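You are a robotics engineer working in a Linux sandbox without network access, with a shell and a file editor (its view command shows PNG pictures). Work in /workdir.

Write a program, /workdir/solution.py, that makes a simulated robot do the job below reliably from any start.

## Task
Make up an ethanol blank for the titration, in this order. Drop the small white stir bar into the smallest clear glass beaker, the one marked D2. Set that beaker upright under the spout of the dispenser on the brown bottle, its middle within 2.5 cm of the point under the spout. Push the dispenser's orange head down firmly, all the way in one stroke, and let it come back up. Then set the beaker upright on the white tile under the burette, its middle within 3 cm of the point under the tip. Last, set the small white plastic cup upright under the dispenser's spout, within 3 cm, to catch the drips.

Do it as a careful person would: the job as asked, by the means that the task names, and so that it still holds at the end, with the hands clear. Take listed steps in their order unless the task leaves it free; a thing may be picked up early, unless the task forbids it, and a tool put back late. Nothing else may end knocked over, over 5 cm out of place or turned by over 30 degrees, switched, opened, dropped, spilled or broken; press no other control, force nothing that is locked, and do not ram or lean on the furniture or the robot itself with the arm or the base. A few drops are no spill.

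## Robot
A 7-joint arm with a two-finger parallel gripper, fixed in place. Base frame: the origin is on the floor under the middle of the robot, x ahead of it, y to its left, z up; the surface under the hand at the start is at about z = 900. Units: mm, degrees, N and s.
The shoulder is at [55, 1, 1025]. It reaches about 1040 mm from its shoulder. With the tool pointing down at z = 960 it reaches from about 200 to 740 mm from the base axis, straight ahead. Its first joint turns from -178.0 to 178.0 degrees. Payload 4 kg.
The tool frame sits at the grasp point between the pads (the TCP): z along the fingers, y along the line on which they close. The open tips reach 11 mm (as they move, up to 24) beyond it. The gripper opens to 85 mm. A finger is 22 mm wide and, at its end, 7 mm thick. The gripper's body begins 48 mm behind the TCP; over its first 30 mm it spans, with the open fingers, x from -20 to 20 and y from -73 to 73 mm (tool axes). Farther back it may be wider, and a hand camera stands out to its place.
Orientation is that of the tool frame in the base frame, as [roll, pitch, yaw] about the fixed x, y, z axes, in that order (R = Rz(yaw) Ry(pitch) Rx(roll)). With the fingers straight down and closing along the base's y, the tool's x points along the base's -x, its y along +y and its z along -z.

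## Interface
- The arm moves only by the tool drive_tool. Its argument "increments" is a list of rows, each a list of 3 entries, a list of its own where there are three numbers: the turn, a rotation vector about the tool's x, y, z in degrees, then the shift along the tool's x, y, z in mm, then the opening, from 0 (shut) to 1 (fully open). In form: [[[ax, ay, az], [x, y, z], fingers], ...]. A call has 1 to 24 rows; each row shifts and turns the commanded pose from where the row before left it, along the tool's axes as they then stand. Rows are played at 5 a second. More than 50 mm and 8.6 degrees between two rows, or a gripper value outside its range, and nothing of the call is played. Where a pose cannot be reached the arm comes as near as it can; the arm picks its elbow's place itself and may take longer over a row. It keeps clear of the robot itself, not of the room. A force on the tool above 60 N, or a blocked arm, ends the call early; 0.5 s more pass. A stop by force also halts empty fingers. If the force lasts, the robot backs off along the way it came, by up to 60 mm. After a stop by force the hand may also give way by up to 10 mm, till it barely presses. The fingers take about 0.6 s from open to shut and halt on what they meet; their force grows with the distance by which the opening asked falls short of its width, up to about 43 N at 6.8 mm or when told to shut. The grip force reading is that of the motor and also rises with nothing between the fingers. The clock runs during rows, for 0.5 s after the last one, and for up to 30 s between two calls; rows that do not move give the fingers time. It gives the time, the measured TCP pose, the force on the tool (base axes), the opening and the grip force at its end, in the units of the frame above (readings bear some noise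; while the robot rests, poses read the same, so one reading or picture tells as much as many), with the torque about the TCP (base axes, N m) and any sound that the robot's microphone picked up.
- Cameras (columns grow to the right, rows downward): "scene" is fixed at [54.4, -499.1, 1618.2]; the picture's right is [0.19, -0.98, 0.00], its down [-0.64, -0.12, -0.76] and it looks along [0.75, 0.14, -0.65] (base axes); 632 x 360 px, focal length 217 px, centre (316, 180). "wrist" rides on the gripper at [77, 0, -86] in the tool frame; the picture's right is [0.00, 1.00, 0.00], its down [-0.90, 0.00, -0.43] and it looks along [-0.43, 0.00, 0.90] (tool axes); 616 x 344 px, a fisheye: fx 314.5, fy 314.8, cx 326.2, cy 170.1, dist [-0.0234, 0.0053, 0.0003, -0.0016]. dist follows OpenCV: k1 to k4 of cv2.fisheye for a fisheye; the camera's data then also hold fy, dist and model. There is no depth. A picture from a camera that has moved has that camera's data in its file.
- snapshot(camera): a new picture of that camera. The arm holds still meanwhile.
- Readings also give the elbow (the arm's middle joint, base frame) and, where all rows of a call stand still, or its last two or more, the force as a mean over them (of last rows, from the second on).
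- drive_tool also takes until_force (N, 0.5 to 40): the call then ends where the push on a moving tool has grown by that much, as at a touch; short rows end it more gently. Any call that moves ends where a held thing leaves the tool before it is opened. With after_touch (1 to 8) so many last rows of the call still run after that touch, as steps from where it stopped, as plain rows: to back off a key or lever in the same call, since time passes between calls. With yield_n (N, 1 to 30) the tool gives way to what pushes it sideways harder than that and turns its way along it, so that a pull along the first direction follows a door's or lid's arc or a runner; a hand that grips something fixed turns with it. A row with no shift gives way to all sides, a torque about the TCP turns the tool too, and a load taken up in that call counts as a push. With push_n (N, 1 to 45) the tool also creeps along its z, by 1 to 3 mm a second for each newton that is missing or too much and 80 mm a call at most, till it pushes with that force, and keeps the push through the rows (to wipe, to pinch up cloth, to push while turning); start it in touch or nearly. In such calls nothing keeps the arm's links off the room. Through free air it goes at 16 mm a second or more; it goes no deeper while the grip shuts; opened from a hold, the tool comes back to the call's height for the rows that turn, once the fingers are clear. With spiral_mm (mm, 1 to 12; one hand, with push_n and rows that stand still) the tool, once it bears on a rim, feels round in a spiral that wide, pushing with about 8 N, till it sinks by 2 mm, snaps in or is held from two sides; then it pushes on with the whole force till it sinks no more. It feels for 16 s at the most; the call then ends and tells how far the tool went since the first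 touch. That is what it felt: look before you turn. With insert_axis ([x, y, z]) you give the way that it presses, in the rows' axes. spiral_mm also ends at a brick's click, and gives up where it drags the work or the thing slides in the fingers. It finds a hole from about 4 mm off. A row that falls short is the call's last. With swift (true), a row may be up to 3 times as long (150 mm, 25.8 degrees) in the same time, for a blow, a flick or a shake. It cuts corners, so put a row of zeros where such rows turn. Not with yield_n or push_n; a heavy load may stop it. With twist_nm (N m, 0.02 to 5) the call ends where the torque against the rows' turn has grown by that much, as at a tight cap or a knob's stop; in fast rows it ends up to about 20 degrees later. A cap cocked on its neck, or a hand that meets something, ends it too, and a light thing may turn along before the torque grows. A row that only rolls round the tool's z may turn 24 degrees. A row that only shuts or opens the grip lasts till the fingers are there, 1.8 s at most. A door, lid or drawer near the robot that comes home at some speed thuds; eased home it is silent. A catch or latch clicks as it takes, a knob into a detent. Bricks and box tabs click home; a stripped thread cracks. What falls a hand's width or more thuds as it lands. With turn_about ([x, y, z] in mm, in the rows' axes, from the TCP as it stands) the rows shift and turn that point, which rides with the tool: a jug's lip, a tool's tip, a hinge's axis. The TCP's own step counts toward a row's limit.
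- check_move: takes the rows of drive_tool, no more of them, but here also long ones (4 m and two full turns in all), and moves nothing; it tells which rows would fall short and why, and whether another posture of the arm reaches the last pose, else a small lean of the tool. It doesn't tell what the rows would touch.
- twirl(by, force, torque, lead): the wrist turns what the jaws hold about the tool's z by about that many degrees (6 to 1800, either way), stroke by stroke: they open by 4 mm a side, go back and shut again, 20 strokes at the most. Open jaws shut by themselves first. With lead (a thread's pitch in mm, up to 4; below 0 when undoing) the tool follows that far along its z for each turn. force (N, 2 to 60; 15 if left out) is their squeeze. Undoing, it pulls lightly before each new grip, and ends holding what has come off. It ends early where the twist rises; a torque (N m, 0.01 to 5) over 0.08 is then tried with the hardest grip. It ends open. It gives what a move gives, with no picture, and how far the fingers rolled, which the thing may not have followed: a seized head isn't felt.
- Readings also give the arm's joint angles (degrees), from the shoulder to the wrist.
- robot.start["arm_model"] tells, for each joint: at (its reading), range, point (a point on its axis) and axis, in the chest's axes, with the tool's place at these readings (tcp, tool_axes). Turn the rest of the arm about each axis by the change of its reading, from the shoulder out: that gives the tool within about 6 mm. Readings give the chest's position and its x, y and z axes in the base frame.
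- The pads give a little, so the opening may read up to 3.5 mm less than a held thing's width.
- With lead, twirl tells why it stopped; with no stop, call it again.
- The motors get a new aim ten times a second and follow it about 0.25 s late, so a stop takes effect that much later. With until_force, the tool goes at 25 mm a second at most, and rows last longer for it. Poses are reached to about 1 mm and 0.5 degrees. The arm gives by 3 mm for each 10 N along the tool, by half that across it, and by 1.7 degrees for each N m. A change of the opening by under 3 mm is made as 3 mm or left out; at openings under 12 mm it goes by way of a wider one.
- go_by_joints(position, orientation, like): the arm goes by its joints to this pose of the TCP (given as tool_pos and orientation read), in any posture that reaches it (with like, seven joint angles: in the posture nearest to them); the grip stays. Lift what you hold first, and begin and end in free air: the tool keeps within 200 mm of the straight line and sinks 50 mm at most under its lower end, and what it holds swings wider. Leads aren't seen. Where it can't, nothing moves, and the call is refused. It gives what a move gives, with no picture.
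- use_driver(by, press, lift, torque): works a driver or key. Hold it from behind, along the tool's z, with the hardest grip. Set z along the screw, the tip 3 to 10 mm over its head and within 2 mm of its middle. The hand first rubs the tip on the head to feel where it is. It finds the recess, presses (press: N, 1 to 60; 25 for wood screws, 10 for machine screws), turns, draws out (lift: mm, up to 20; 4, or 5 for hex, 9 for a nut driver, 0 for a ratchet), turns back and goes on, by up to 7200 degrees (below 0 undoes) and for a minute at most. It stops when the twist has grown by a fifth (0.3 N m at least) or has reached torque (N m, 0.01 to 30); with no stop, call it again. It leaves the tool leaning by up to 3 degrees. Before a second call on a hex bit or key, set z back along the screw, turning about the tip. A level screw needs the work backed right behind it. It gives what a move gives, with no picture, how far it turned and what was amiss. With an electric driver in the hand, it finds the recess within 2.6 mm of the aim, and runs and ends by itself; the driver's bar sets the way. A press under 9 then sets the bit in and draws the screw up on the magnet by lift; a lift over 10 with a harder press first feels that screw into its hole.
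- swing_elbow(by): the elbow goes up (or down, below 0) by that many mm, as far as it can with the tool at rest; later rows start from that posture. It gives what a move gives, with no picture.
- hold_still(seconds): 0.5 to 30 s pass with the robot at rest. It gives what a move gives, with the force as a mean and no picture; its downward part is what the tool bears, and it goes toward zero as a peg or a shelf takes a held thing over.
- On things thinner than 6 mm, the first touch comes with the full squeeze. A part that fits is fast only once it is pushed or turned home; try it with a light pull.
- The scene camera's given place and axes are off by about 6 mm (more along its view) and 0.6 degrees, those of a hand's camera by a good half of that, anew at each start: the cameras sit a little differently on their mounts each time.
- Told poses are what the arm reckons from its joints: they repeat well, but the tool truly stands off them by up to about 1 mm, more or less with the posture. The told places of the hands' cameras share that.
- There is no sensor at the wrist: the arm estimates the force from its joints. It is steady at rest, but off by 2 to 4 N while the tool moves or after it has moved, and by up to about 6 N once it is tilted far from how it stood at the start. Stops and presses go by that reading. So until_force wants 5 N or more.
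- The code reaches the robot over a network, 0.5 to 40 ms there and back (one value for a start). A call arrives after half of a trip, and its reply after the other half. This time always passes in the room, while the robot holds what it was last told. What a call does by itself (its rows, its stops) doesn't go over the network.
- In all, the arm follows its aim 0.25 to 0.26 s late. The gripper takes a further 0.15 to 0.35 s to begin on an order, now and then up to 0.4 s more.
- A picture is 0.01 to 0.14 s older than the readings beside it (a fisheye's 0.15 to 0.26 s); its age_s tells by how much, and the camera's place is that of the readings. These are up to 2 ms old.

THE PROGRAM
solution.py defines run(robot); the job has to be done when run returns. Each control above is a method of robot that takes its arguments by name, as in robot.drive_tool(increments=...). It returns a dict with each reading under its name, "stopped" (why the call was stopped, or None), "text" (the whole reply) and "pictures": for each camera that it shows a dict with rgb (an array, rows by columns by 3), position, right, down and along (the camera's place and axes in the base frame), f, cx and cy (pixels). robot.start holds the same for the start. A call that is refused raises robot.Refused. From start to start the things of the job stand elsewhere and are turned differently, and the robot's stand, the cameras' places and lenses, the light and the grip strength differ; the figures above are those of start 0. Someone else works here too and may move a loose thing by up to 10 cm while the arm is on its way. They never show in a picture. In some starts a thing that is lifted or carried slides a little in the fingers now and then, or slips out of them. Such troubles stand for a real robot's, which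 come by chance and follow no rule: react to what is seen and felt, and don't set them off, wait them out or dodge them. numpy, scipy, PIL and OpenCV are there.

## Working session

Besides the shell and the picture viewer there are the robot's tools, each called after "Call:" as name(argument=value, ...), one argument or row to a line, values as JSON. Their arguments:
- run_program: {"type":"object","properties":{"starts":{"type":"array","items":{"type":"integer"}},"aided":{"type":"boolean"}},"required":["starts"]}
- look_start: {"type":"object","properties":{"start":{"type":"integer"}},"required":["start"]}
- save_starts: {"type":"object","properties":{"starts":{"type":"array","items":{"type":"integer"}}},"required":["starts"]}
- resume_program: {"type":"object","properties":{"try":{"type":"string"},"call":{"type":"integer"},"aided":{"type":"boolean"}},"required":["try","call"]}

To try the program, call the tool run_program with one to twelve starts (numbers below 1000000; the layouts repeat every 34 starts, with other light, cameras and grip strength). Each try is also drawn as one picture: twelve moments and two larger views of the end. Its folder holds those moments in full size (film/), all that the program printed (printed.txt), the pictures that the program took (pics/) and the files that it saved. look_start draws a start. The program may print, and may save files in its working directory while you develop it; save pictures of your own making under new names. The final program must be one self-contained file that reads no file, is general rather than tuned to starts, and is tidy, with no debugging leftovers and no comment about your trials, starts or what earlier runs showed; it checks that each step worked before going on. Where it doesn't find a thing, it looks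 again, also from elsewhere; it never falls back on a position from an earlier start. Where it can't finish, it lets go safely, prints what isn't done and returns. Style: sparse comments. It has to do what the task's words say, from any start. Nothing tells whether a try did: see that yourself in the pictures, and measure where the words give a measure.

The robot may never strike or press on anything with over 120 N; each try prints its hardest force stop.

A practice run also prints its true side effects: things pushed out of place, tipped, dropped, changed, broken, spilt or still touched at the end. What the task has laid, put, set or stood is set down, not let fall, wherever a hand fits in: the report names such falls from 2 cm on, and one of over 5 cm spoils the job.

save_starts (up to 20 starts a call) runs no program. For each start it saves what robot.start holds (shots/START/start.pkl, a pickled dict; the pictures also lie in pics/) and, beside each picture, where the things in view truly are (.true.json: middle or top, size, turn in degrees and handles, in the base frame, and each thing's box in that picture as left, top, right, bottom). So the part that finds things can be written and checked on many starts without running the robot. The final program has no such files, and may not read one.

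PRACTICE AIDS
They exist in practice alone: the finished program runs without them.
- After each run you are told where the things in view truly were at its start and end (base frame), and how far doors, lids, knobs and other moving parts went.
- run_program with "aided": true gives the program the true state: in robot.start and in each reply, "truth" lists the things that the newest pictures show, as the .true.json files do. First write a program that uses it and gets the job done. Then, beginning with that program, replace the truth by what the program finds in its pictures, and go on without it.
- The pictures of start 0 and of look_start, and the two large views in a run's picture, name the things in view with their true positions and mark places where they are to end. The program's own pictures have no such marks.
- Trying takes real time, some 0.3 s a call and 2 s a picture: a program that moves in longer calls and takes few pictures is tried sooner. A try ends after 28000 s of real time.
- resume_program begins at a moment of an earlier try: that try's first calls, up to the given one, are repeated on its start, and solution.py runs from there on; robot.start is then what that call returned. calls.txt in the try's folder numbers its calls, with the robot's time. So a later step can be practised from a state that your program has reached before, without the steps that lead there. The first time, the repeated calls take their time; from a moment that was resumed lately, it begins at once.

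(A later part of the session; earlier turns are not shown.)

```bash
    def turned(self, rotation, pivot):
        """The same picture, as if the whole scene had been turned about the pivot."""
        other = copy.copy(self)
        other.eye = (pivot + rotation.apply(self.eye - pivot)).astype(np.float32)
        other.axes = rotation.apply(self.axes).astype(np.float32)
        return other
''')
v=v.replace('''"""A picture with its camera, balanced''','''"""A picture of the hand's fisheye, balanced''').replace("def __init__(self, picture, fingers=()):","def __init__(self, picture, fingers):")
v=v.replace('''    def __init__(self, name, foot, rim, height, glass):
        self.name, self.foot, self.rim, self.height, self.glass = name, foot, rim, height, glass
''','''    def __init__(self, name, foot, rim, height, glass, hold, lean, width):
        self.name, self.foot, self.rim, self.height, self.glass = name, foot, rim, height, glass
        self.hold, self.lean, self.width = hold, lean, width
''')
v=v.replace('''Vessel("beaker", 26.0, 26.5, 71.0, True)''','''Vessel("beaker", foot=26.0, rim=26.5, height=71.0, glass=True, hold=45, lean=50, width=53)''')
v=v.replace('''Vessel("cup", 19.8, 25.4, 44.5, False)''','''Vessel("cup", foot=19.8, rim=25.4, height=44.5, glass=False, hold=29, lean=45, width=50)''')
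v=v.replace('''def search(thing, views, middle, span):''','''def search(thing, views, middle, span, allowed=None):''')
v=v.replace('''    inside = np.linalg.norm(cells - middle, axis=1) <= span
''','''    inside = (apart(cells, middle) <= span) & (allowed(cells) if allowed else True)
''').replace("votes[np.linalg.norm(cells - cells[best], axis=1) < 18] = 0","votes[apart(cells, cells[best]) < 18] = 0")
v=v.replace('''

# ---------------------------------------------------------------- fixtures''','''

def pose_in_hand(vessel, view, grasp):
    """How far the held vessel has sunk in the fingers, and how far it has swung about their line."""
    ahead = heading(bearing(grasp) + grasp[3])
    shifts = lattice(spread(18, 3), np.arange(-42, 22, 3))
    places = np.zeros((len(shifts), 4))
    places[:, :3] = grasp[:3] + (3 + shifts[:, :1]) * ahead + (shifts[:, 1:] - vessel.hold - 2) * UP
    fits = []
    for tilt in range(-60, 61, 6):
        rotation = Rotation.from_rotvec(tilt * np.cross(UP, ahead), degrees=True)
        rating, cover = vessel.rate(view.turned(rotation, grasp[:3]), places, 3.0)
        moved = (np.abs(shifts).max(1) > 6) | (abs(tilt) > 6)
        score = rating * np.sqrt(cover) - 0.06 * moved
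        fits.append((score.max(), -shifts[np.argmax(score), 1], tilt))
    return max(fits)[1:]


# ---------------------------------------------------------------- fixtures''')
i=v.index('class Ground:')
v=v[:i]+'''class Ground:
    """The bench and what stands on it: whatever is left where no picture shows a plain surface behind."""
    CELL, LAYER, CORNER, SHAPE = 5, 10, np.array([-500.0, -950.0]), (300, 380)

    def __init__(self, views):
        self.cells = self.CORNER + self.CELL * np.stack(np.indices(self.SHAPE), -1)
        masks = [view.plain().astype(np.float32) for view in views]

        def free(points, height):
            points = np.column_stack([points, np.full(len(points), BENCH + height)])
            return np.max([view.at(mask, points) for view, mask in zip(views, masks)], 0) > 0.5

        labels, _ = ndimage.label(free(self.cells.reshape(-1, 2), 0).reshape(self.SHAPE))
        areas = np.bincount(labels[(apart(self.cells, SHOULDER) < 600) & (labels > 0)], minlength=1)
        if areas.max() < 2000:
            raise Failed("the bench is not to be seen")
        self.bench = self.hull(labels == np.argmax(areas))
        self.insets = self.CELL * (ndimage.distance_transform_edt(self.bench)
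                                   - ndimage.distance_transform_edt(~self.bench))
        self.heights = np.zeros(self.SHAPE)
        blocked = shrink(self.bench, 2) & (labels == 0)
        for height in range(self.LAYER, 301, self.LAYER):
            self.heights[blocked] = height
            if blocked.any():
                blocked[blocked] = ~free(self.cells[blocked], height)
        self.gaps = None

    def hull(self, mask):
        corners = cv2.convexHull(cv2.findNonZero(mask.astype(np.uint8)))
        return cv2.fillConvexPoly(np.zeros(self.SHAPE, np.uint8), corners, 1) > 0

    def settle(self, known):
        """Leave out flat things and the known ones (point, radius), and wall in what was not seen."""
        taken = np.any([apart(self.cells, point) < radius for point, radius in known], 0)
        heights = ndimage.grey_opening(np.where(taken, 0, self.heights), footprint=disc(2))
        heights[~grow(heights > 70, 4)] = 0
        heights[~grow(self.hull(self.bench | taken | (apart(self.cells, SHOULDER) < 400)), 7)] = np.inf
        self.heights = heights
        empty = heights[..., None] <= self.LAYER * np.arange(45)
        self.gaps = ndimage.distance_transform_edt(empty, (self.CELL, self.CELL, self.LAYER)).astype(np.float32)

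    def gap(self, points):
        index = (points - [*self.CORNER, BENCH]) / [self.CELL, self.CELL, self.LAYER]
        return ndimage.map_coordinates(self.gaps, np.moveaxis(index, -1, 0), order=1, mode="nearest")

    def inset(self, points):
        """How far the points lie in from the edge of the bench."""
        index = (points[..., :2] - self.CORNER) / self.CELL
        return ndimage.map_coordinates(self.insets, np.moveaxis(index, -1, 0), order=1, mode="nearest")
'''
open('src/b_vis.py','w').write(v)
E
cat > src/c_job.py <<'E'


# ---------------------------------------------------------------- the job

class Job:
    SWEEPS = ((320, 1215, -5, (-75, -50, -25, 0, 25, 50, 75)),
              (300, 1215, -33, (75, 50, 25, 0, -25, -50, -75)),
              (370, 1300, -66, (-80, -55, -30, -5, 20, 45)))
    CARRY, APPROACH = 25, 85

    def __init__(self, robot):
        self.arm, self.room = Arm(robot), Room()
        self.places, self.guesses = {}, {}
        self.head = self.spot = self.tile = self.mounting = self.held = None

    # -------- moving and looking

    def spheres(self):
        hand = hand_spheres(self.arm.width)
        if not isinstance(self.held, Vessel):
            return hand
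        up = self.arm.frame.T @ UP
        return np.vstack([hand] + [(*((h - self.held.hold) * up), 31) for h in (18, self.held.height - 15)])

    def travel(self, goal, step=30):
        """Go to the pose round everything known; says whether the hand got there."""
        path, lack = self.room.route(self.arm.pose, goal, self.spheres(), laden=self.held is not None)
        return lack == 0 and not self.arm.follow(path, step)

    def withdraw(self, distance=APPROACH):
        """Draw the open hand away from whatever stands between or beside its fingers."""
        pose, hand = self.arm.pose, hand_spheres(self.arm.width)
        goals = [shifted(backed(pose, back * distance), up * distance * UP) for back, up in ((1, 0), (0.6, 0.5), (0, 0.8))]
        self.arm.line(min(goals, key=lambda goal: self.room.judge(np.linspace(pose, goal, 7)[1:], hand)[0]), 12)

    def look(self):
        picture = self.arm.picture()
        fingers = hand_spheres(self.arm.width)[:34]
        fingers[:, :3] = self.arm.position + fingers[:, :3] @ self.arm.frame.T
        view = View(picture, fingers)
        if self.mounting is not None:
            view.eye += self.mounting @ view.axes
        return view

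    def look_at(self, point, avoid, slants=(0, 15, 30, 45), distances=(220, 290)):
        """A picture of the point from a roomy place that is not near the eyes to avoid."""
        options = []
        for turn, slant, distance in product(range(-90, 91, 30), slants, distances):
            direction = bearing(point) + turn
            eye = point + distance * (np.cos(np.radians(slant)) * UP - np.sin(np.radians(slant)) * heading(direction))
            frame = axes(facing(eye, direction + 180, -slant - 19))
            pose = facing(eye - frame @ [77, 0, -86], direction + 180, -slant - 19)
            cramped, gap = self.room.judge([pose], self.spheres())
            if gap > 10 and all(np.linalg.norm(eye - other) > 70 for other in avoid):
                options.append((cramped + abs(turn) / 60 + slant / 20 + distance / 70, pose, eye))
        for _, pose, eye in sorted(options, key=lambda option: option[0])[:4]:
            if self.travel(pose):
                avoid.append(eye)
                break
        return self.look()

    def sweep(self, radius, height, lean, bearings):
        poses = [np.array([*(SHOULDER + radius * heading(degrees))[:2], height, 180, lean]) for degrees in bearings]
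        if not self.travel(poses[0]):
            raise Failed("the hand cannot get up to look round")
        views = [self.look()]
        for pose in poses[1:]:
            self.arm.line(pose, 35)
            views.append(self.look())
        return views

    def survey(self, aside=0):
        """Look over the whole bench; chart it and note where the loose things seem to be."""
        near, middle, far = (self.sweep(radius, height, lean, np.add(bearings, aside))
                             for radius, height, lean, bearings in self.SWEEPS)
        views = near + middle + far
        if self.mounting is None:
            self.mounting = mounting_error(views, self.arm.position, self.arm.frame)
            for view in views:
                view.eye += self.mounting @ view.axes
        if self.head is None:
            self.head = find_head(far)
        if self.spot is None and self.head is not None:
            self.spot = find_spout(far, self.head)
        if self.tile is None:
            self.tile = find_burette(far)
        if self.spot is None or self.tile is None:
            return False
        self.note_fixtures()
        ground = Ground(views)
        known = [(self.head, 110), (self.spot, 40), (self.tile, 60)]
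        for thing in (BEAKER, CUP, BAR):
            found = search(thing, near + middle, np.append(SHOULDER[:2], BENCH), 740,
                           lambda cells: (ground.inset(cells) > -12) & (apart(cells, self.head) > 85))
            self.guesses[thing] = [place for support, place in found[:4] if support > 0]
            if thing is not BAR and self.guesses[thing]:
                self.note(thing, self.guesses[thing][0])
                known.append((self.places[thing], thing.rim + 12))
        ground.settle(known)
        self.room.ground = ground
        return True

    def note_fixtures(self):
        (x, y, z), spot, tile = self.head, self.spot[:2], self.tile[:2]
        self.room.solids.update({
            "bottle": [(x, y, 67, BENCH, z - 105), (x, y, 27, BENCH, z + 15)],
            "spout": [(*spot, 7, z - 140, z - 80)] + [(*(spot + ((x, y) - spot) * s), 22, z - 88, z - 64)
                                                       for s in (0.15, 0.4, 0.65)],
            "burette": [(*tile, 6, 1085, 1125), (*tile, 42, 1120, 1155), (*tile, 18, 1120, 1800),
                        (*tile, 45, 1320, 1400)]})

    def note(self, thing, place):
        self.places[thing] = place
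        if thing is not BAR:
            self.room.solids[thing] = [(*place[:2], thing.rim + 1, BENCH, place[2] + thing.height + 1)]

    def spot_in(self, view, thing, around, span):
        """Where the picture plainly shows the thing within the span, or None."""
        levels = (BENCH, BENCH + TILE) if apart(around, self.tile) < 230 else (BENCH,)
        found = [fit for level in levels for fit in search(thing, [view], np.append(around[:2], level), span)[:1]]
        support, place = max(found, key=lambda fit: fit[0], default=(0, None))
        return place if support > thing.surely else None

    def find(self, thing):
        """The thing's place, as seen from close by just now."""
        for aside in (None, 12, -12):
            if aside is not None:
                self.survey(aside)
            guesses = [self.places[thing]] if aside is None and thing in self.places else self.guesses[thing]
            for guess in guesses:
                eyes = []
                for _ in range(3):
                    view = self.look_at(guess[:3] + thing.height / 2 * UP, eyes)
                    place = self.spot_in(view, thing, guess, 135)
                    if place is not None:
                        self.note(thing, place)
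                        if apart(place, guess) < 35:
                            return place
                        guess, eyes = place, []
        raise Failed(f"the {thing.name} is not to be found" + ("" if thing is BAR else " standing upright"))

    # -------- stir bar

    def bar_grasp(self, place):
        options = []
        for flip, skew in product((0, 180), range(-45, 46, 15)):
            opening = 30 + abs(skew) ** 2 / 130
            pose = facing(place[:3] + (tip_reach(0) + 1.5) * UP, place[3] + flip + skew, 0)
            cramped, gap = self.room.judge(np.linspace(pose, backed(pose, 75), 8), hand_spheres(opening))
            options.append((cramped + (skew / 14) ** 2 + abs(pose[3] - 180) / 100, gap, opening, pose))
        return min(options, key=lambda option: option[0])[1:]

    def make_room(self, place):
        """Stand the vessel nearest to the place a little farther off."""
        vessel = min((BEAKER, CUP), key=lambda v: apart(self.places.get(v, np.full(2, np.inf)), place))
        here = self.find(vessel)
        spots = here[:3] + lattice(spread(150, 15), spread(150, 15), (0,))
        others = [columns for name, columns in self.room.solids.items() if name is not vessel]
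        gaps = [self.room.ground.gap(spots + 30 * UP), 2 * self.room.ground.inset(spots), apart(spots, place) - 20,
                apart(spots, self.spot) - 20, apart(spots, self.tile) - 100]
        gaps += [column_gaps(spots[:, None] + 30 * UP, 0, columns) for columns in others]
        self.move(vessel, spots[np.argmax(np.minimum(np.min(gaps, 0), 120) - apart(spots, here) / 10)], 20)

    def pick_bar(self):
        place = self.find(BAR)
        gap, opening, grasp = self.bar_grasp(place)
        if gap < 4:
            self.make_room(place)
            return False
        self.arm.grip(opening)
        if not self.travel(backed(grasp, 75)):
            return False
        place = self.spot_in(self.look(), BAR, place, 15)
        if place is None:
            return False
        grasp = shifted(grasp, np.append(place[:2] - grasp[:2], 0))
        self.arm.line(backed(grasp, 15), 15)
        self.arm.line(grasp, 4, until_force=12)
        if 6 < self.arm.grip(0) < 15:
            self.held = BAR
        else:
            self.arm.grip(opening)
        self.arm.line(backed(grasp, 100), 15)
        return self.held is BAR

    def lower_bar(self):
        """Bring the held bar just inside the beaker's rim; says whether it got there."""
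        for _ in range(4):
            place = self.places[BEAKER]
            mouth = place[:3] + (BEAKER.height + tip_reach(0) - 13) * UP
            options = [np.array([*mouth, swing, 0]) for swing in range(30, 331, 10)]
            pose = min(options, key=lambda pose: abs(pose[3] - self.arm.pose[3]) / 100 + self.room.judge(
                np.linspace(pose, backed(pose, 55), 6), hand_spheres(16), BEAKER)[0])
            if not self.travel(backed(pose, 55), 20) or self.arm.width < 6:
                return False
            seen = self.spot_in(self.look(), BEAKER, place, 15)
            if seen is None:
                self.find(BEAKER)
                continue
            self.note(BEAKER, seen)
            pose = shifted(pose, np.append(seen[:2] - place[:2], 0))
            if self.arm.line(backed(pose, 22), 10) or self.arm.width < 6:
                return False
            self.arm.line(pose, 3, until_force=6)
            return True
        return False

    def bar_is_in(self):
        eyes = []
        for _ in range(3):
            view = self.look_at(self.places[BEAKER][:3] + 10 * UP, eyes, slants=(0, 10, 20))
            beaker = self.spot_in(view, BEAKER, self.places[BEAKER], 135)
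            if beaker is not None:
                self.note(BEAKER, beaker)
                if any(support > 0 for support, _ in search(BAR, [view], beaker[:3] + 4 * UP, 9)):
                    return True
        return False

    def drop_bar(self):
        self.find(BEAKER)
        for _ in range(7):
            if not self.pick_bar():
                continue
            inside = self.lower_bar()
            if not inside and self.arm.width > 6:
                raise Failed("the hand cannot get over the beaker")
            self.held = None
            self.places[BAR] = np.append(self.arm.position[:2], (BENCH, 0))
            self.arm.grip(16)
            self.arm.line(shifted(self.arm.pose, max(1050 - self.arm.position[2], 5) * UP), 12)
            self.arm.grip(FULL)
            if apart(self.arm.position, self.places[BEAKER]) < 60 and self.bar_is_in():
                return
        raise Failed("the stir bar does not get into the beaker")

    # -------- vessels

    def grasps(self, vessel, place):
        """Ways to hold the vessel at this place, each with how cramped it is."""
        options = []
        for direction in range(0, 360, 10):
            pose = backed(facing(place[:3] + vessel.hold * UP, direction, vessel.lean), 3)
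            swept = [*np.linspace(pose, backed(pose, self.APPROACH), 7), shifted(pose, self.CARRY * UP)]
            cramped, gap = self.room.judge(swept, hand_spheres(FULL), vessel)
            options.append((cramped + 100 * (gap < 0), pose))
        return options

    def plan_move(self, vessel, place, target):
        """The grasp, the level path at carrying height and the pose of release."""
        picks, puts = self.grasps(vessel, place), self.grasps(vessel, target)
        up = axes(picks[0][1]).T @ UP
        laden = np.vstack([hand_spheres(vessel.width)] + [(*((h - vessel.hold) * up), 31) for h in (18, vessel.height - 15)])
        pairs = sorted(((a + b + abs(pick[3] - put[3]) / 40, pick, put) for (a, pick), (b, put) in product(picks, puts)),
                       key=lambda pair: pair[0])
        plans = []
        for cost, pick, put in pairs:
            if any(abs(pick[3] - plan[1][3]) + abs(put[3] - plan[3][3]) < 35 for plan in plans):
                continue
            height = max(pick[2], put[2]) + self.CARRY
            ends = [shifted(pose, (height - pose[2]) * UP) for pose in (pick, put)]
            path, lack = self.room.route(*ends, laden, vessel, laden=True, level=True)
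            margins = self.room.margins(path, laden, vessel, laden=True).min(0)
            plans.append((cost + crowding(margins) + 100 * lack, pick, path, put))
            if margins.min() > 15 or len(plans) == 6:
                break
        return min(plans, key=lambda plan: plan[0])[1:]

    def slid(self):
        if self.arm.width < self.held.width - 5:
            return "lost"
        sunk, tilt = pose_in_hand(self.held, self.look(), self.arm.pose)
        return "slid" if abs(sunk) > 9 or abs(tilt) > 12 else None

    def release(self):
        """Set the held vessel down where it is, upright, and draw the hand away."""
        vessel, surface = self.held, BENCH
        if self.arm.width > vessel.width - 5:
            sunk, tilt = pose_in_hand(vessel, self.look(), self.arm.pose)
            if abs(tilt) > 12:
                self.right(tilt)
            lowest = BENCH + vessel.hold - 14 + min(sunk, 0)
            self.arm.line(shifted(self.arm.pose, (lowest - self.arm.position[2]) * UP), 3, rows=24, until_force=6)
        self.held = None
        self.arm.grip(FULL)
        self.note(vessel, np.append(self.arm.position[:2], (surface, 0)))
        self.withdraw()

    def right(self, tilt):
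        """Lean the hand so that the vessel, swung by this angle, hangs upright again."""
        pose, options = self.arm.pose, []
        ahead = heading(bearing(pose) + pose[3])
        for back, share in product((0, 30, 60, 90), (1, 0.7, 0.4)):
            moved = shifted(pose, -back * ahead)
            leant = np.append(moved[:4], np.clip(pose[4] - share * tilt, 0, 58))
            swept = np.vstack([np.linspace(pose, moved, 4), np.linspace(moved, leant, 5)])
            cramped, gap = self.room.judge(swept, self.spheres(), self.held)
            options.append((cramped + back / 20 + 30 * (1 - share) + 100 * (gap < 2), swept))
        self.arm.follow(min(options, key=lambda option: option[0])[1], 8)

    def move(self, vessel, target, tolerance):
        """Stand the vessel on the target, and see that it stands there."""
        for _ in range(8):
            place = self.find(vessel)
            if apart(place, target) < tolerance:
                return
            pick, path, put = self.plan_move(vessel, place, target)
            self.arm.grip(FULL)
            if not self.travel(backed(pick, self.APPROACH)):
                continue
            seen = self.spot_in(self.look(), vessel, place, 12)
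            if seen is None:
                continue
            pick = shifted(pick, np.append(seen[:2] - place[:2], 0) / 2)
            if self.arm.line(pick, 10) or abs(self.arm.grip(vessel.width - 8.5) - vessel.width) > 4:
                self.arm.grip(FULL)
                self.withdraw()
                continue
            self.held = vessel
            if not self.arm.line(path[0], 8):
                self.arm.follow(path, 15, rows=6, watch=self.slid)
            self.release()
        raise Failed(f"the {vessel.name} does not get to its place")

    # -------- dispenser

    def head_is_up(self):
        eyes = []
        for _ in range(3):
            view = self.look_at(self.head, eyes, slants=(50, 60))
            if any(np.linalg.norm(np.cross(self.head - view.eye, ray)) < 10 for _, ray, _ in orange_rays(view)):
                return True
        return False

    def dispense(self):
        if not self.head_is_up():
            raise Failed("the dispenser's head is not where it was seen")
        self.arm.grip(0)
        options = [facing(self.head + 60 * UP - 9 * heading(bearing(self.head) + turn),
                          bearing(self.head) + turn + 180, -45) for turn in range(-45, 46, 15)]
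        above = min(options, key=lambda pose: abs(pose[3] - 180) / 30 + self.room.judge(
            np.linspace(pose, shifted(pose, -50 * UP), 4), hand_spheres(0), "bottle")[0])
        if not self.travel(shifted(above, 20 * UP)) or self.arm.line(above, 8):
            raise Failed("the hand cannot get over the dispenser's head")
        stopped = self.arm.line(shifted(above, -70 * UP), 5, rows=24, until_force=30)
        depth = above[2] - self.arm.position[2]
        self.arm.line(shifted(above, 20 * UP), 8)
        self.arm.grip(FULL)
        if not stopped or not 38 < depth < 60:
            raise Failed("the dispenser's head did not go down by a whole stroke")
        if not self.head_is_up():
            raise Failed("the dispenser's head did not come back up")

    # -------- all of it

    def prepare(self):
        self.arm.unfold()
        if not any(self.survey(aside) for aside in (0, 12, -12)):
            raise Failed("the dispenser's spout or the burette is not to be found")

    def finish(self):
        self.move(BEAKER, self.tile + TILE * UP, 18)
        self.move(CUP, self.spot, 18)

    def let_go(self):
        if self.held is BAR:
            self.arm.line(shifted(self.arm.pose, (BENCH + 26 - self.arm.position[2]) * UP), 5, rows=24, until_force=6)
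            self.held = None
            self.arm.grip(20)
            self.withdraw()
        elif self.held:
            self.release()


def run(robot):
    job = Job(robot)
    steps = [("look over the bench", job.prepare),
             ("drop the stir bar into the beaker", job.drop_bar),
             ("set the beaker under the spout", lambda: job.move(BEAKER, job.spot, 10)),
             ("push the dispenser's head", job.dispense),
             ("set the beaker on the tile", lambda: job.move(BEAKER, job.tile + TILE * UP, 12)),
             ("set the cup under the spout", lambda: job.move(CUP, job.spot, 12)),
             ("see that both still stand in place", job.finish)]
    for index, (_, step) in enumerate(steps):
        try:
            step()
        except (Failed, robot.Refused) as reason:
            job.let_go()
            print(f"Stopped: {reason}. Not done: {'; '.join(name for name, _ in steps[index:])}.")
            return
    print("Done.")
E
python3 - <<'E'
v=open('/workdir/src/b_vis.py').read()
old=v[v.index('def find_head(views):'):v.index('    def meet(group):')]
v=v.replace(old,'''def orange_rays(view):
    """The view, ray and angular size of each orange patch that shows whole."""
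    mask = grow(shrink(view.orange & view.valid, 2), 2)
    _, _, boxes, middles = cv2.connectedComponentsWithStats(mask.astype(np.uint8))
    return [(view, view.ray(middle), np.sqrt(area) / view.focal[0])
            for (left, top, width, height, area), middle in zip(boxes[1:], middles[1:])
            if area > 150 and min(left, top, mask.shape[1] - left - width, mask.shape[0] - top - height) > 0]


def find_head(views):
    """Middle of the dispenser's orange head, where the rays to it from several pictures meet."""
    rays = [ray for view in views for ray in orange_rays(view)]

''')
v=v.replace("step, turns, enough = 6, (0,), 0.5","step, turns, enough, surely = 6, (0,), 0.5, 0.04").replace("step, turns, enough = 3, tuple(range(0, 180, 15)), 0.5","step, turns, enough, surely = 3, tuple(range(0, 180, 15)), 0.5, 0.2")
open('/workdir/src/b_vis.py','w').write(v)
E
cat > dev/data.py <<'E'
import pickle,glob,numpy as np,cv2,sys
exec(open('src/a_core.py').read()+open('src/b_vis.py').read()+open('src/c_job.py').read())
def fingers(pos,ori,opening):
    R=Rotation.from_euler('xyz',ori,degrees=True).as_matrix(); s=hand_spheres(opening)[:34]
    return np.column_stack([np.array(pos)+s[:,:3]@R.T,s[:,3]])
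def runs(pat='runs/010*'):
    for f in sorted(glob.glob(pat+'/pics.pkl')):
        yield f.split('/')[1],pickle.load(open(f,'rb'))
def view(p,e=np.zeros(3)):
    v=View(p[1],fingers(*p[3:6])); v.rgb=p[1]['rgb']; v.tag=p[0]; v.T={t['name']:t for t in p[2] or []}; v.eye+=e@v.axes
    a=Arm(type('R',(),dict(start=dict(tool_pos=p[3],orientation=p[4],opening=p[5])))); v.pose=a.pose
    return v
def truth(P):
    T={}
    for p in P:
        for t in p[2] or []: T.setdefault(t['name'],t)
    return T
def survey(P):
    ps=[p for p in P if p[0] in('arc','far','strip','sweep')][:20]; vs=[view(p) for p in ps]; p=ps[-1]
    e=mounting_error(vs,np.array(p[3]),Rotation.from_euler('xyz',p[4],degrees=True).as_matrix())
    for v in vs: v.eye+=e@v.axes
    return vs,e
E
cat > dev/v14.py <<'E'
exec(open('dev/data.py').read())
for name,P in runs('runs/010*'):
    vs,e=survey(P); s=name[9:]+' '; s2='   '
    for p in P:
        w=p[0].split(' ',1)
        if len(w)<2: continue
        V={'beaker':BEAKER,'sample cup':CUP,'spot':BEAKER,'tile':BEAKER}.get(w[1]); n='sample cup' if V is CUP else 'beaker'
        if p[0] in('bar low','bar high'): V,n=BAR,'stir bar'
        if V is None: continue
        v=view(p,e)
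        if w[0] in('grip','carried'): s2+=f' {w[0][0]}{V.name[0]}{tuple(int(x) for x in pose_in_hand(V,v,v.pose))}'
        elif w[0] in('pre','over','bar') and n in v.T:
            c=np.array(v.T[n]['centre']); c[2]=v.T[n]['foot_top_z'][0]
            f=search(V,[v],c,12); g=[x for x in search(V,[v],c,135,lambda cells:apart(cells,c)>35) if apart(x[1],c)>25]
            s+=' | %s%s %.2f e%.0f f%.2f'%(w[0][:2],V.name[0],f[0][0],apart(f[0][1],c),g[0][0] if g else -1)
    print(s);print(s2)
E
time python3 dev/v14.py
```

```text
10  | bas 0.36 e1 f-0.05 | bas 0.34 e2 f-0.04 | ovb 0.09 e2 f-1.00 | prb -0.07 e1 f-0.12 | ovb 0.14 e4 f-0.08 | prb 0.01 e1 f-0.11 | ovb 0.26 e5 f-1.00 | prc 0.10 e6 f-0.11
    gb(0, 0) cb(0, 0) gb(0, 6) cb(0, 0) gc(3, -6) cc(3, -6)
18  | bas 0.37 e1 f0.20 | bas 0.41 e2 f0.02 | ovb 0.16 e1 f-0.00 | prb 0.06 e3 f-0.11 | ovb 0.16 e3 f-0.09 | prb -0.02 e2 f-0.11 | ovb 0.25 e4 f-1.00 | prc 0.18 e6 f-0.12
    gb(0, 0) cb(24, 0) gb(0, 0) cb(0, 0) gc(3, -6) cc(3, -6)
21  | bas 0.38 e3 f-0.12 | bas 0.38 e0 f-0.05 | ovb 0.12 e2 f-0.01 | prb 0.05 e2 f-0.10 | ovb 0.19 e4 f-0.09 | prb 0.06 e2 f-0.11 | ovb 0.21 e6 f-1.00 | prc 0.15 e5 f-0.11
    gb(0, 6) cb(0, 6) gb(0, 0) cb(6, 12) gc(3, -6) cc(-9, 36)
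23  | bas 0.37 e2 f-0.04 | bas 0.34 e2 f-0.03 | ovb 0.12 e4 f-1.00 | prb -0.09 e3 f-0.11 | ovb 0.13 e3 f-0.09 | prb -0.12 e4 f-0.10 | ovb 0.15 e7 f-1.00 | prc 0.08 e6 f-0.12
    gb(33, -42) cb(42, 24) gb(0, 0) cb(0, 0) gc(3, -6) cc(3, -6)
24  | bas 0.32 e2 f0.02 | bas 0.36 e2 f-0.10 | ovb 0.16 e1 f-0.01 | prb -0.05 e2 f-0.09 | ovb 0.12 e4 f-0.09 | prb -0.10 e10 f-0.11 | ovb 0.22 e6 f-1.00 | prc 0.05 e5 f-0.12
    gb(0, 0) cb(0, 0) gb(0, 6) cb(0, 0) gc(3, -6) cc(3, -6)
26  | bas 0.36 e3 f-0.12 | bas 0.40 e2 f-1.00 | ovb 0.13 e1 f-0.12 | prb -0.05 e9 f-0.12 | ovb 0.20 e5 f-0.09 | prb 0.09 e7 f-0.09 | ovb 0.28 e2 f-1.00 | prc 0.12 e2 f-0.12 | prc 0.07 e3 f-0.11 | prc 0.08 e3 f-0.12
    gb(0, 0) cb(0, 6) gb(-3, 6) cb(-3, 0) gc(3, -6) cc(-12, 12) gc(0, 0) cc(0, 0)
28  | bas 0.36 e2 f-0.01 | bas 0.37 e2 f-0.05 | ovb 0.16 e0 f-0.07 | prb 0.01 e2 f-0.12 | ovb 0.18 e4 f-0.09 | prb 0.05 e2 f-0.11 | ovb 0.24 e3 f-1.00 | prc 0.13 e7 f-0.08
    gb(0, 0) cb(9, 6) gb(0, 6) cb(0, 0) gc(3, -6) cc(3, -6)
29  | bas 0.29 e2 f0.02 | bas 0.38 e1 f0.19 | ovb 0.20 e2 f-0.12 | prb 0.11 e1 f-0.10 | ovb 0.18 e4 f-0.09 | prb 0.07 e1 f-0.12 | ovb 0.32 e3 f-0.12 | prc 0.18 e3 f-0.11
    gb(0, 0) cb(0, 0) gb(-3, 6) cb(0, 0) gc(3, -6) cc(3, 0)
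31  | bas 0.35 e1 f-0.01 | bas 0.38 e1 f0.04 | ovb 0.12 e1 f-0.12 | prb 0.01 e2 f-0.09 | ovb 0.15 e3 f-0.08 | prb 0.02 e14 f-0.11 | ovb 0.22 e3 f-1.00 | prc 0.08 e2 f-0.05
    gb(0, 0) cb(0, 0) gb(-3, 6) cb(0, 0) gc(0, 0) cc(0, 0)
32  | bas 0.29 e3 f-1.00 | bas 0.41 e1 f-0.12 | ovb 0.18 e1 f-0.07 | prb 0.02 e4 f-0.12 | ovb 0.19 e5 f-0.09 | prb 0.08 e2 f-0.10 | ovb 0.23 e7 f-1.00 | prc 0.19 e4 f-0.12
    gb(0, 0) cb(0, 0) gb(-3, 6) cb(-3, 0) gc(0, 0) cc(0, 0)
5  | bas 0.38 e1 f-0.02 | bas 0.45 e2 f-0.02 | ovb 0.13 e1 f-0.06 | prb 0.09 e9 f-0.08 | ovb 0.19 e4 f-0.09 | prb 0.08 e17 f-0.06 | ovb 0.29 e5 f-1.00 | prc 0.05 e2 f-0.12
    gb(-3, 0) cb(-3, 0) gb(-3, 0) cb(-3, 0) gc(0, -6) cc(0, 0)
6  | bas 0.31 e2 f0.15 | bas 0.42 e2 f0.21 | ovb 0.20 e3 f-0.11 | prb -0.01 e2 f-0.12 | ovb 0.22 e5 f-0.09 | prb 0.04 e1 f-0.11 | ovb 0.22 e6 f-1.00 | prc 0.11 e5 f-0.11
    gb(0, 0) cb(6, 0) gb(0, 6) cb(0, 0) gc(3, -6) cc(0, 6)
real	0m33.442s
user	0m33.255s
sys	0m0.644s
```

```bash
cd /workdir && ls -la . src dev && wc -l src/* && cat src/a_core.py
```

```text
.:
total 48
drwxr-xr-x  8 agent agent  4096 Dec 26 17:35 .
drwxr-xr-x 22 root  root   4096 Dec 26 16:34 ..
drwxr-xr-x  2 agent agent  4096 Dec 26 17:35 dev
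drwxr-xr-x  2 agent agent  4096 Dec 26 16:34 pics
drwxr-xr-x 40 agent agent  4096 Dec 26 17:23 runs
drwxr-xr-x 42 agent agent  4096 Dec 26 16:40 shots
-rw-r--r--  1 agent agent 13255 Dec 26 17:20 solution.py
drwxr-xr-x  2 agent agent  4096 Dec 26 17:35 src
drwxr-xr-x  3 agent agent  4096 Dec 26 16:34 start0

dev:
total 23908
drwxr-xr-x 2 agent agent    4096 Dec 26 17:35 .
drwxr-xr-x 8 agent agent    4096 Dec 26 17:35 ..
-rw-r--r-- 1 agent agent    9450 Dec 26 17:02 aid1.py
-rw-r--r-- 1 agent agent    1152 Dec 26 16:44 cam.py
-rw-r--r-- 1 agent agent   10246 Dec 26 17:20 core.py
-rw-r--r-- 1 agent agent   10246 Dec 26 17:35 core_old.py
-rw-r--r-- 1 agent agent    1080 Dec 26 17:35 data.py
-rw-r--r-- 1 agent agent     687 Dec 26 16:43 ex1.py
-rw-r--r-- 1 agent agent    1650 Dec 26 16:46 ex2.py
-rw-r--r-- 1 agent agent     810 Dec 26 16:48 ex3.py
-rw-r--r-- 1 agent agent   39503 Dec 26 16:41 layout.png
-rw-r--r-- 1 agent agent    2444 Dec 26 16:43 lib0.py
-rw-r--r-- 1 agent agent  184550 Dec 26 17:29 m.png
-rw-r--r-- 1 agent agent  643165 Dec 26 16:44 m1.png
-rw-r--r-- 1 agent agent     535 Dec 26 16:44 mont.py
-rw-r--r-- 1 agent agent    1054 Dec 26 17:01 moves.py
-rw-r--r-- 1 agent agent     821 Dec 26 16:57 pm.py
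-rw-r--r-- 1 agent agent     436 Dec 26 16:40 sheet.py
-rw-r--r-- 1 agent agent 3149798 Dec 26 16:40 sheet_scene_0.png
-rw-r--r-- 1 agent agent 3265194 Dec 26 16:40 sheet_scene_18.png
-rw-r--r-- 1 agent agent 3375388 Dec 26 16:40 sheet_scene_27.png
-rw-r--r-- 1 agent agent 3411253 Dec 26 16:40 sheet_scene_9.png
-rw-r--r-- 1 agent agent 2507035 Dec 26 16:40 sheet_wrist_0.png
-rw-r--r-- 1 agent agent 2561970 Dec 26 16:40 sheet_wrist_18.png
-rw-r--r-- 1 agent agent 2493575 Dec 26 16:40 sheet_wrist_27.png
-rw-r--r-- 1 agent agent 2632053 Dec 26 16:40 sheet_wrist_9.png
-rw-r--r-- 1 agent agent    1879 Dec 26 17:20 spy.py
-rw-r--r-- 1 agent agent    1130 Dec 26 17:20 surv.py
-rw-r--r-- 1 agent agent    1066 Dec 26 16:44 t1.py
-rw-r--r-- 1 agent agent     842 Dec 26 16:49 t2.py
-rw-r--r-- 1 agent agent     928 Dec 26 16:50 t3.py
-rw-r--r-- 1 agent agent     779 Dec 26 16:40 tab.py
-rw-r--r-- 1 agent agent    1497 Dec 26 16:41 tab2.py
-rw-r--r-- 1 agent agent     728 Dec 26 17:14 v1.py
-rw-r--r-- 1 agent agent    1851 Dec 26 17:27 v10.py
-rw-r--r-- 1 agent agent    1143 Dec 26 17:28 v11.py
-rw-r--r-- 1 agent agent     812 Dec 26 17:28 v12.py
-rw-r--r-- 1 agent agent    1028 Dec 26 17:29 v13.py
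-rw-r--r-- 1 agent agent     916 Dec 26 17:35 v14.py
-rw-r--r-- 1 agent agent    1198 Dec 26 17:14 v2.py
-rw-r--r-- 1 agent agent    1065 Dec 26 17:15 v3.py
-rw-r--r-- 1 agent agent     899 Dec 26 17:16 v4.py
-rw-r--r-- 1 agent agent     731 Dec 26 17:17 v5.py
-rw-r--r-- 1 agent agent     644 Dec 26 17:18 v6.py
-rw-r--r-- 1 agent agent     752 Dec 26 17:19 v7.py
-rw-r--r-- 1 agent agent     636 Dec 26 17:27 v8.py
-rw-r--r-- 1 agent agent     747 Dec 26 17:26 v9.py
-rw-r--r-- 1 agent agent   18513 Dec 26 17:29 vis.py

src:
total 68
drwxr-xr-x 2 agent agent  4096 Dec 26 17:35 .
drwxr-xr-x 8 agent agent  4096 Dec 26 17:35 ..
-rw-r--r-- 1 agent agent 12870 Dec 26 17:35 a_core.py
-rw-r--r-- 1 agent agent 20774 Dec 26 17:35 b_vis.py
-rw-r--r-- 1 agent agent 18921 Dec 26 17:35 c_job.py
  285 src/a_core.py
  387 src/b_vis.py
  390 src/c_job.py
 1062 total
"""Makes up an ethanol blank: stir bar into the beaker, one stroke of ethanol, beaker to the tile, cup to the spout."""
import copy
from itertools import combinations, product

import cv2
import numpy as np
from scipy import ndimage
from scipy.spatial.transform import Rotation

BENCH, TILE = 900.0, 12.0
UP = np.array([0.0, 0.0, 1.0])
SHOULDER = np.array([60.0, 0.0, 1025.0])
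UPPER_ARM, FOREARM, HAND = 421.0, 314.0, 310.0
FULL = 85.0


class Failed(Exception):
    pass


def heading(degrees):
    a = np.radians(degrees)
    return np.stack([np.cos(a), np.sin(a), np.zeros_like(a)], -1)


def bearing(p, origin=SHOULDER):
    return np.degrees(np.arctan2(p[..., 1] - origin[1], p[..., 0] - origin[0]))


def unit(v):
    return v / (np.linalg.norm(v, axis=-1, keepdims=True) + 1e-9)


def dot(a, b):
    return (a * b).sum(-1)


def apart(a, b):
    return np.linalg.norm(np.asarray(a)[..., :2] - np.asarray(b)[..., :2], axis=-1)


def lattice(*ranges):
    return np.stack(np.meshgrid(*ranges, indexing="ij"), -1).reshape(-1, len(ranges))


def spread(span, step):
    return step * np.arange(-(span // step), span // step + 1)


# ---------------------------------------------------------------- hand and clearance
# A pose is (x, y, z, swing, lean). The fingers close on a level line and lean away from the
# camera by `lean`, towards the compass direction `swing`, counted from the arm's outward line.

def axes(pose):
    ahead = heading(bearing(pose) + pose[..., 3])
    lean = np.radians(pose[..., 4])[..., None]
    z = ahead * np.sin(lean) - UP * np.cos(lean)
    x = -ahead * np.cos(lean) - UP * np.sin(lean)
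    return np.stack([x, np.cross(z, x), z], -1)


def facing(point, direction, lean):
    point = np.asarray(point, float)
    return np.array([*point, (direction - bearing(point)) % 360, lean])


def shifted(pose, shift):
    return facing(pose[:3] + shift, bearing(pose) + pose[3], pose[4])


def backed(pose, distance):
    return shifted(pose, -distance * axes(pose)[:, 2])


def tip_reach(opening):
    return np.interp(opening, [25, 51, 64, 85], [24, 20.5, 17, 11])


def hand_spheres(opening):
    half, tip = opening / 2, tip_reach(opening)
    knee, knuckle = np.array([half + 22, tip - 51]), np.array([60 + opening / 14, -69 - opening / 4])
    outline = [(half + 6, tip - back, 4) for back in (7, 20, 34)]
    outline += [(*(knee + (knuckle - knee) * s), 8) for s in np.linspace(0, 1, 5)]
    fingers = [(sx * x, sy * y, z, 7) for y, z, x in outline for sx in (-1, 1) for sy in (-1, 1)]
    body = [(0, -20, -74, 25), (0, 20, -74, 25), (0, 0, -120, 41), (0, 0, -155, 41), (0, 0, -195, 42),
            (0, 0, -235, 45), (0, 0, -275, 50), (0, 0, -HAND, 62)]
    box = [(-44, y, z, 14) for y in (-7, 7) for z in (-97, -115)]
    cameras = [(81, 0, -103, 21), (55, 0, -115, 12), (56, -29, -158, 22), (56, 29, -158, 22)]
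    return np.array(fingers + body + box + cameras, float)


def arm_margins(pose, frame):
    """Room left to the limits of the elbow-up arm (about mm), and points on its forearm."""
    x, z = frame[..., 0], frame[..., 2]
    reach = pose[..., :3] - HAND * z - SHOULDER
    span = np.linalg.norm(reach, axis=-1)
    side = unit(np.cross(UP, reach))
    cosine = np.clip((UPPER_ARM ** 2 + span ** 2 - FOREARM ** 2) / (2 * UPPER_ARM * span), -1, 1)[..., None]
    elbow = UPPER_ARM * (unit(reach) * cosine + np.cross(unit(reach), side) * np.sqrt(1 - cosine ** 2))
    fore = unit(reach - elbow)
    hinge = unit(np.cross(fore, z))
    bend = np.degrees(np.arccos(np.clip(dot(fore, z), -1, 1)))
    twist = np.degrees(np.arccos(np.clip(dot(hinge, side), -1, 1)))
    roll = np.degrees(np.arccos(np.clip(dot(np.cross(z, hinge), x), -1, 1)))
    outward = dot(reach, heading(bearing(pose)))
    margins = [span - 235, 745 - span, 3 * (119 - bend), 2.5 * (bend - 5), 1.5 * (172 - twist),
               1.5 * (172 - roll), np.linalg.norm(reach[..., :2], axis=-1) - 40, outward + 90]
    forearm = [SHOULDER + reach - back * fore for back in (80, 180, FOREARM)]
    return np.stack(margins, -1), np.stack(forearm, -2)


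def crowding(margins):
    return ((np.maximum(40 - margins, 0) / 15) ** 2 + np.maximum(10 - margins, 0) * 3).sum(-1)


def column_gaps(centres, radii, columns):
    """Least gap between the spheres and upright cylinders (x, y, radius, bottom, top)."""
    gaps = []
    for x, y, radius, bottom, top in np.array(columns, np.float32):
        out = np.sqrt((centres[..., 0] - x) ** 2 + (centres[..., 1] - y) ** 2) - radius
        over = np.maximum(bottom - centres[..., 2], centres[..., 2] - top)
        outside = np.sqrt(np.maximum(out, 0) ** 2 + np.maximum(over, 0) ** 2)
        gaps.append((outside + np.minimum(np.maximum(out, over), 0) - radii).min(-1))
    return np.min(gaps, 0)


class Room:
    """What the arm has to keep clear of."""
    BODY = [(*SHOULDER[:2], 55, 700, 1090), (-60, 165, 40, 700, 1500), (-60, 165, 100, 1480, 1700)]
    OWN = 10  # so many margins, the first, concern the robot alone

    def __init__(self):
        self.solids = {}
        self.ground = None

    def margins(self, pose, spheres, skip=None, laden=False):
        frame = axes(pose)
        limits, forearm = arm_margins(pose, frame)
        centres = pose[..., None, :3] + np.swapaxes(frame @ spheres[:, :3].T, -1, -2)
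        centres = np.concatenate([centres, forearm], -2).astype(np.float32)
        radii = np.concatenate([spheres[:, 3], [52] * 3]).astype(np.float32)
        gaps = [column_gaps(centres[..., :-1, :], radii[:-1], self.BODY),
                column_gaps(centres[..., -1:, :], radii[-1:], self.BODY) + 60]
        gaps += [column_gaps(centres, radii, columns) for name, columns in self.solids.items() if name != skip]
        gaps.append((self.ground.gap(centres) - radii).min(-1) if self.ground else np.full_like(gaps[0], 99))
        if laden:
            gaps.append(self.ground.inset(pose) + 20)
        return np.concatenate([limits, np.stack(gaps, -1)], -1)

    def judge(self, poses, spheres, skip=None):
        """How cramped these poses are, and their least gap to the things in the room."""
        margins = self.margins(np.array(poses), spheres, skip).min(0)
        return crowding(margins), margins[self.OWN:].min()

    def route(self, start, goal, spheres, skip=None, laden=False, level=False):
        """A short, roomy path of poses, and how much nearer than is safe it comes to anything."""
        rng = np.random.default_rng(0)
        weight = np.array([1, 1, 1, 2.0, 3.0])
        scatter = np.array([90, 90, 0, 50, 0] if level else [90, 90, 80, 40, 15], float)
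        ends = self.margins(np.array([start, goal]), spheres, skip, laden).min(0)

        def paths(vias, steps):
            knots = np.concatenate([np.broadcast_to(start, (len(vias), 1, 5)), vias,
                                    np.broadcast_to(goal, (len(vias), 1, 5))], 1)
            knots[..., 2] = np.maximum(knots[..., 2], min(start[2], goal[2]))
            knots[..., 3] = np.clip(knots[..., 3], 0, 360)
            s = np.linspace(0, 1, steps, endpoint=False)[:, None]
            legs = knots[:, :-1, None] * (1 - s) + knots[:, 1:, None] * s
            return np.concatenate([legs.reshape(len(vias), -1, 5), knots[:, -1:]], 1)

        def costs(path):
            lengths = np.linalg.norm(np.diff(path, axis=1) * weight, axis=-1)
            rate = 1 + crowding(self.margins((path[:, 1:] + path[:, :-1]) / 2, spheres, skip, laden))
            return (lengths * rate).sum(1) + (lengths ** 2).sum(1) / 60

        def lack(path, wanted):
            return np.maximum(np.minimum(wanted, ends - 3) - self.margins(path, spheres, skip, laden).min(0), 0)

        straight = start + (goal - start) * np.array([[0.25], [0.5], [0.75]])
        best = paths(straight[None], 30)[0]
        for boldness, wanted in ((1.0, 35), (1.5, 15), (2.0, 15), (1.2, 8), (2.5, 8)):
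            if not lack(best, wanted).any():
                break
            mean, sway, elite = straight, np.tile(scatter * boldness, (3, 1)), straight[None]
            for _ in range(14):
                noise = rng.normal(size=(90, 3, 5)) * 0.75 + rng.normal(size=(90, 1, 5)) * 0.65
                vias = np.concatenate([elite, mean + sway * noise])
                elite = vias[np.argsort(costs(paths(vias, 8)))[:10]]
                mean, sway = elite.mean(0), 0.7 * elite.std(0) + 0.3 * sway
            best = min(paths(elite[:1], 30)[0], best, key=lambda path: round(lack(path, 15).sum()))
        return best, lack(best, 2)[self.OWN:].max()


# ---------------------------------------------------------------- arm

class Arm:
    def __init__(self, robot):
        self.robot = robot
        self.state = robot.start
        self.opening = FULL

    @property
    def position(self):
        return np.array(self.state["tool_pos"], float)

    @property
    def frame(self):
        return Rotation.from_euler("xyz", self.state["orientation"], degrees=True).as_matrix()

    @property
    def pose(self):
        _, y, z = self.frame.T
        ahead = np.cross(y, UP)
        return facing(self.position, bearing(ahead, (0, 0)), np.degrees(np.arctan2(z @ ahead, -z[2])))

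    @property
    def width(self):
        return self.state["opening"]

    def unfold(self):
        """Bring the arm into the elbow-up posture that all planning assumes."""
        for home in np.array([(340.0, 0, 1200), (380, 0, 1230), (320, -60, 1200), (360, 60, 1250)]):
            count = int(np.linalg.norm(home - self.position) / 30) + 1
            self.play(np.linspace(self.position, home, count + 1)[1:], [self.frame] * count)
            self.state = self.robot.swing_elbow(by=300)
            try:
                self.state = self.robot.go_by_joints(position=home.tolist(), orientation=[180, 0, 0],
                                                     like=[0, -3, 0, 82, 0, 102, 0])
                return
            except self.robot.Refused:
                continue
        raise Failed("the arm does not get into its working posture")

    def play(self, points, frames, **options):
        """One call, with a row for each waypoint; returns why it was stopped, if it was."""
        point, frame, rows = self.position, self.frame, []
        for next_point, next_frame in zip(points, frames):
            turn = Rotation.from_matrix(frame.T @ next_frame).as_rotvec(degrees=True)
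            turn *= min(1, 8.5 / (np.linalg.norm(turn) + 1e-9))
            shift = frame.T @ (next_point - point)
            shift *= min(1, 49 / (np.linalg.norm(shift) + 1e-9))
            rows.append([turn.tolist(), shift.tolist(), self.opening / FULL])
            point, frame = point + frame @ shift, frame @ Rotation.from_rotvec(turn, degrees=True).as_matrix()
        self.state = self.robot.drive_tool(increments=rows, **options)
        return self.state["stopped"]

    def follow(self, path, step, rows=10, watch=None, **options):
        """Follow the poses, some rows at a time; returns what kept it from the end, if anything."""
        frames = axes(path)
        turns = np.degrees(Rotation.from_matrix(np.swapaxes(frames[:-1], 1, 2) @ frames[1:]).magnitude())
        shifts = np.linalg.norm(np.diff(path[:, :3], axis=0), axis=1)
        effort = np.cumsum(np.append(0, np.maximum(shifts / step, turns / min(7.5, 2 + step / 5)) + 1e-6))
        marks = np.linspace(0, effort[-1], int(np.ceil(effort[-1])) + 1)[1:]
        poses = np.column_stack([np.interp(marks, effort, column) for column in path.T])
        for leg in np.array_split(poses, -(-len(poses) // rows)):
            for retry in (False, True):
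                stopped = self.play(leg[:, :3], axes(leg), **options)
                if stopped:
                    return stopped
                turn = np.degrees(Rotation.from_matrix(self.frame.T @ axes(leg[-1])).magnitude())
                short = np.linalg.norm(self.position - leg[-1, :3]) > 7 or turn > 5
                elbow = arm_margins(self.pose, self.frame)[1][-1]
                if short or self.state["elbow"][2] < elbow[2] - 25:
                    self.state = self.robot.swing_elbow(by=300)
                if not short:
                    break
                if retry:
                    return "out of reach"
                leg = leg[np.argmin(np.linalg.norm(leg - self.pose, axis=1)):]
            trouble = watch and watch()
            if trouble:
                return trouble
        return None

    def line(self, goal, step=20, **options):
        return self.follow(np.linspace(self.pose, goal, 30), step, **options)

    def grip(self, opening):
        self.opening = float(opening)
        self.state = self.robot.drive_tool(increments=[[[0, 0, 0], [0, 0, 0], self.opening / FULL]])
        return self.width

    def picture(self):
        self.state = self.robot.hold_still(seconds=0.5)
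        return self.robot.snapshot(camera="wrist")["pictures"]["wrist"]
```

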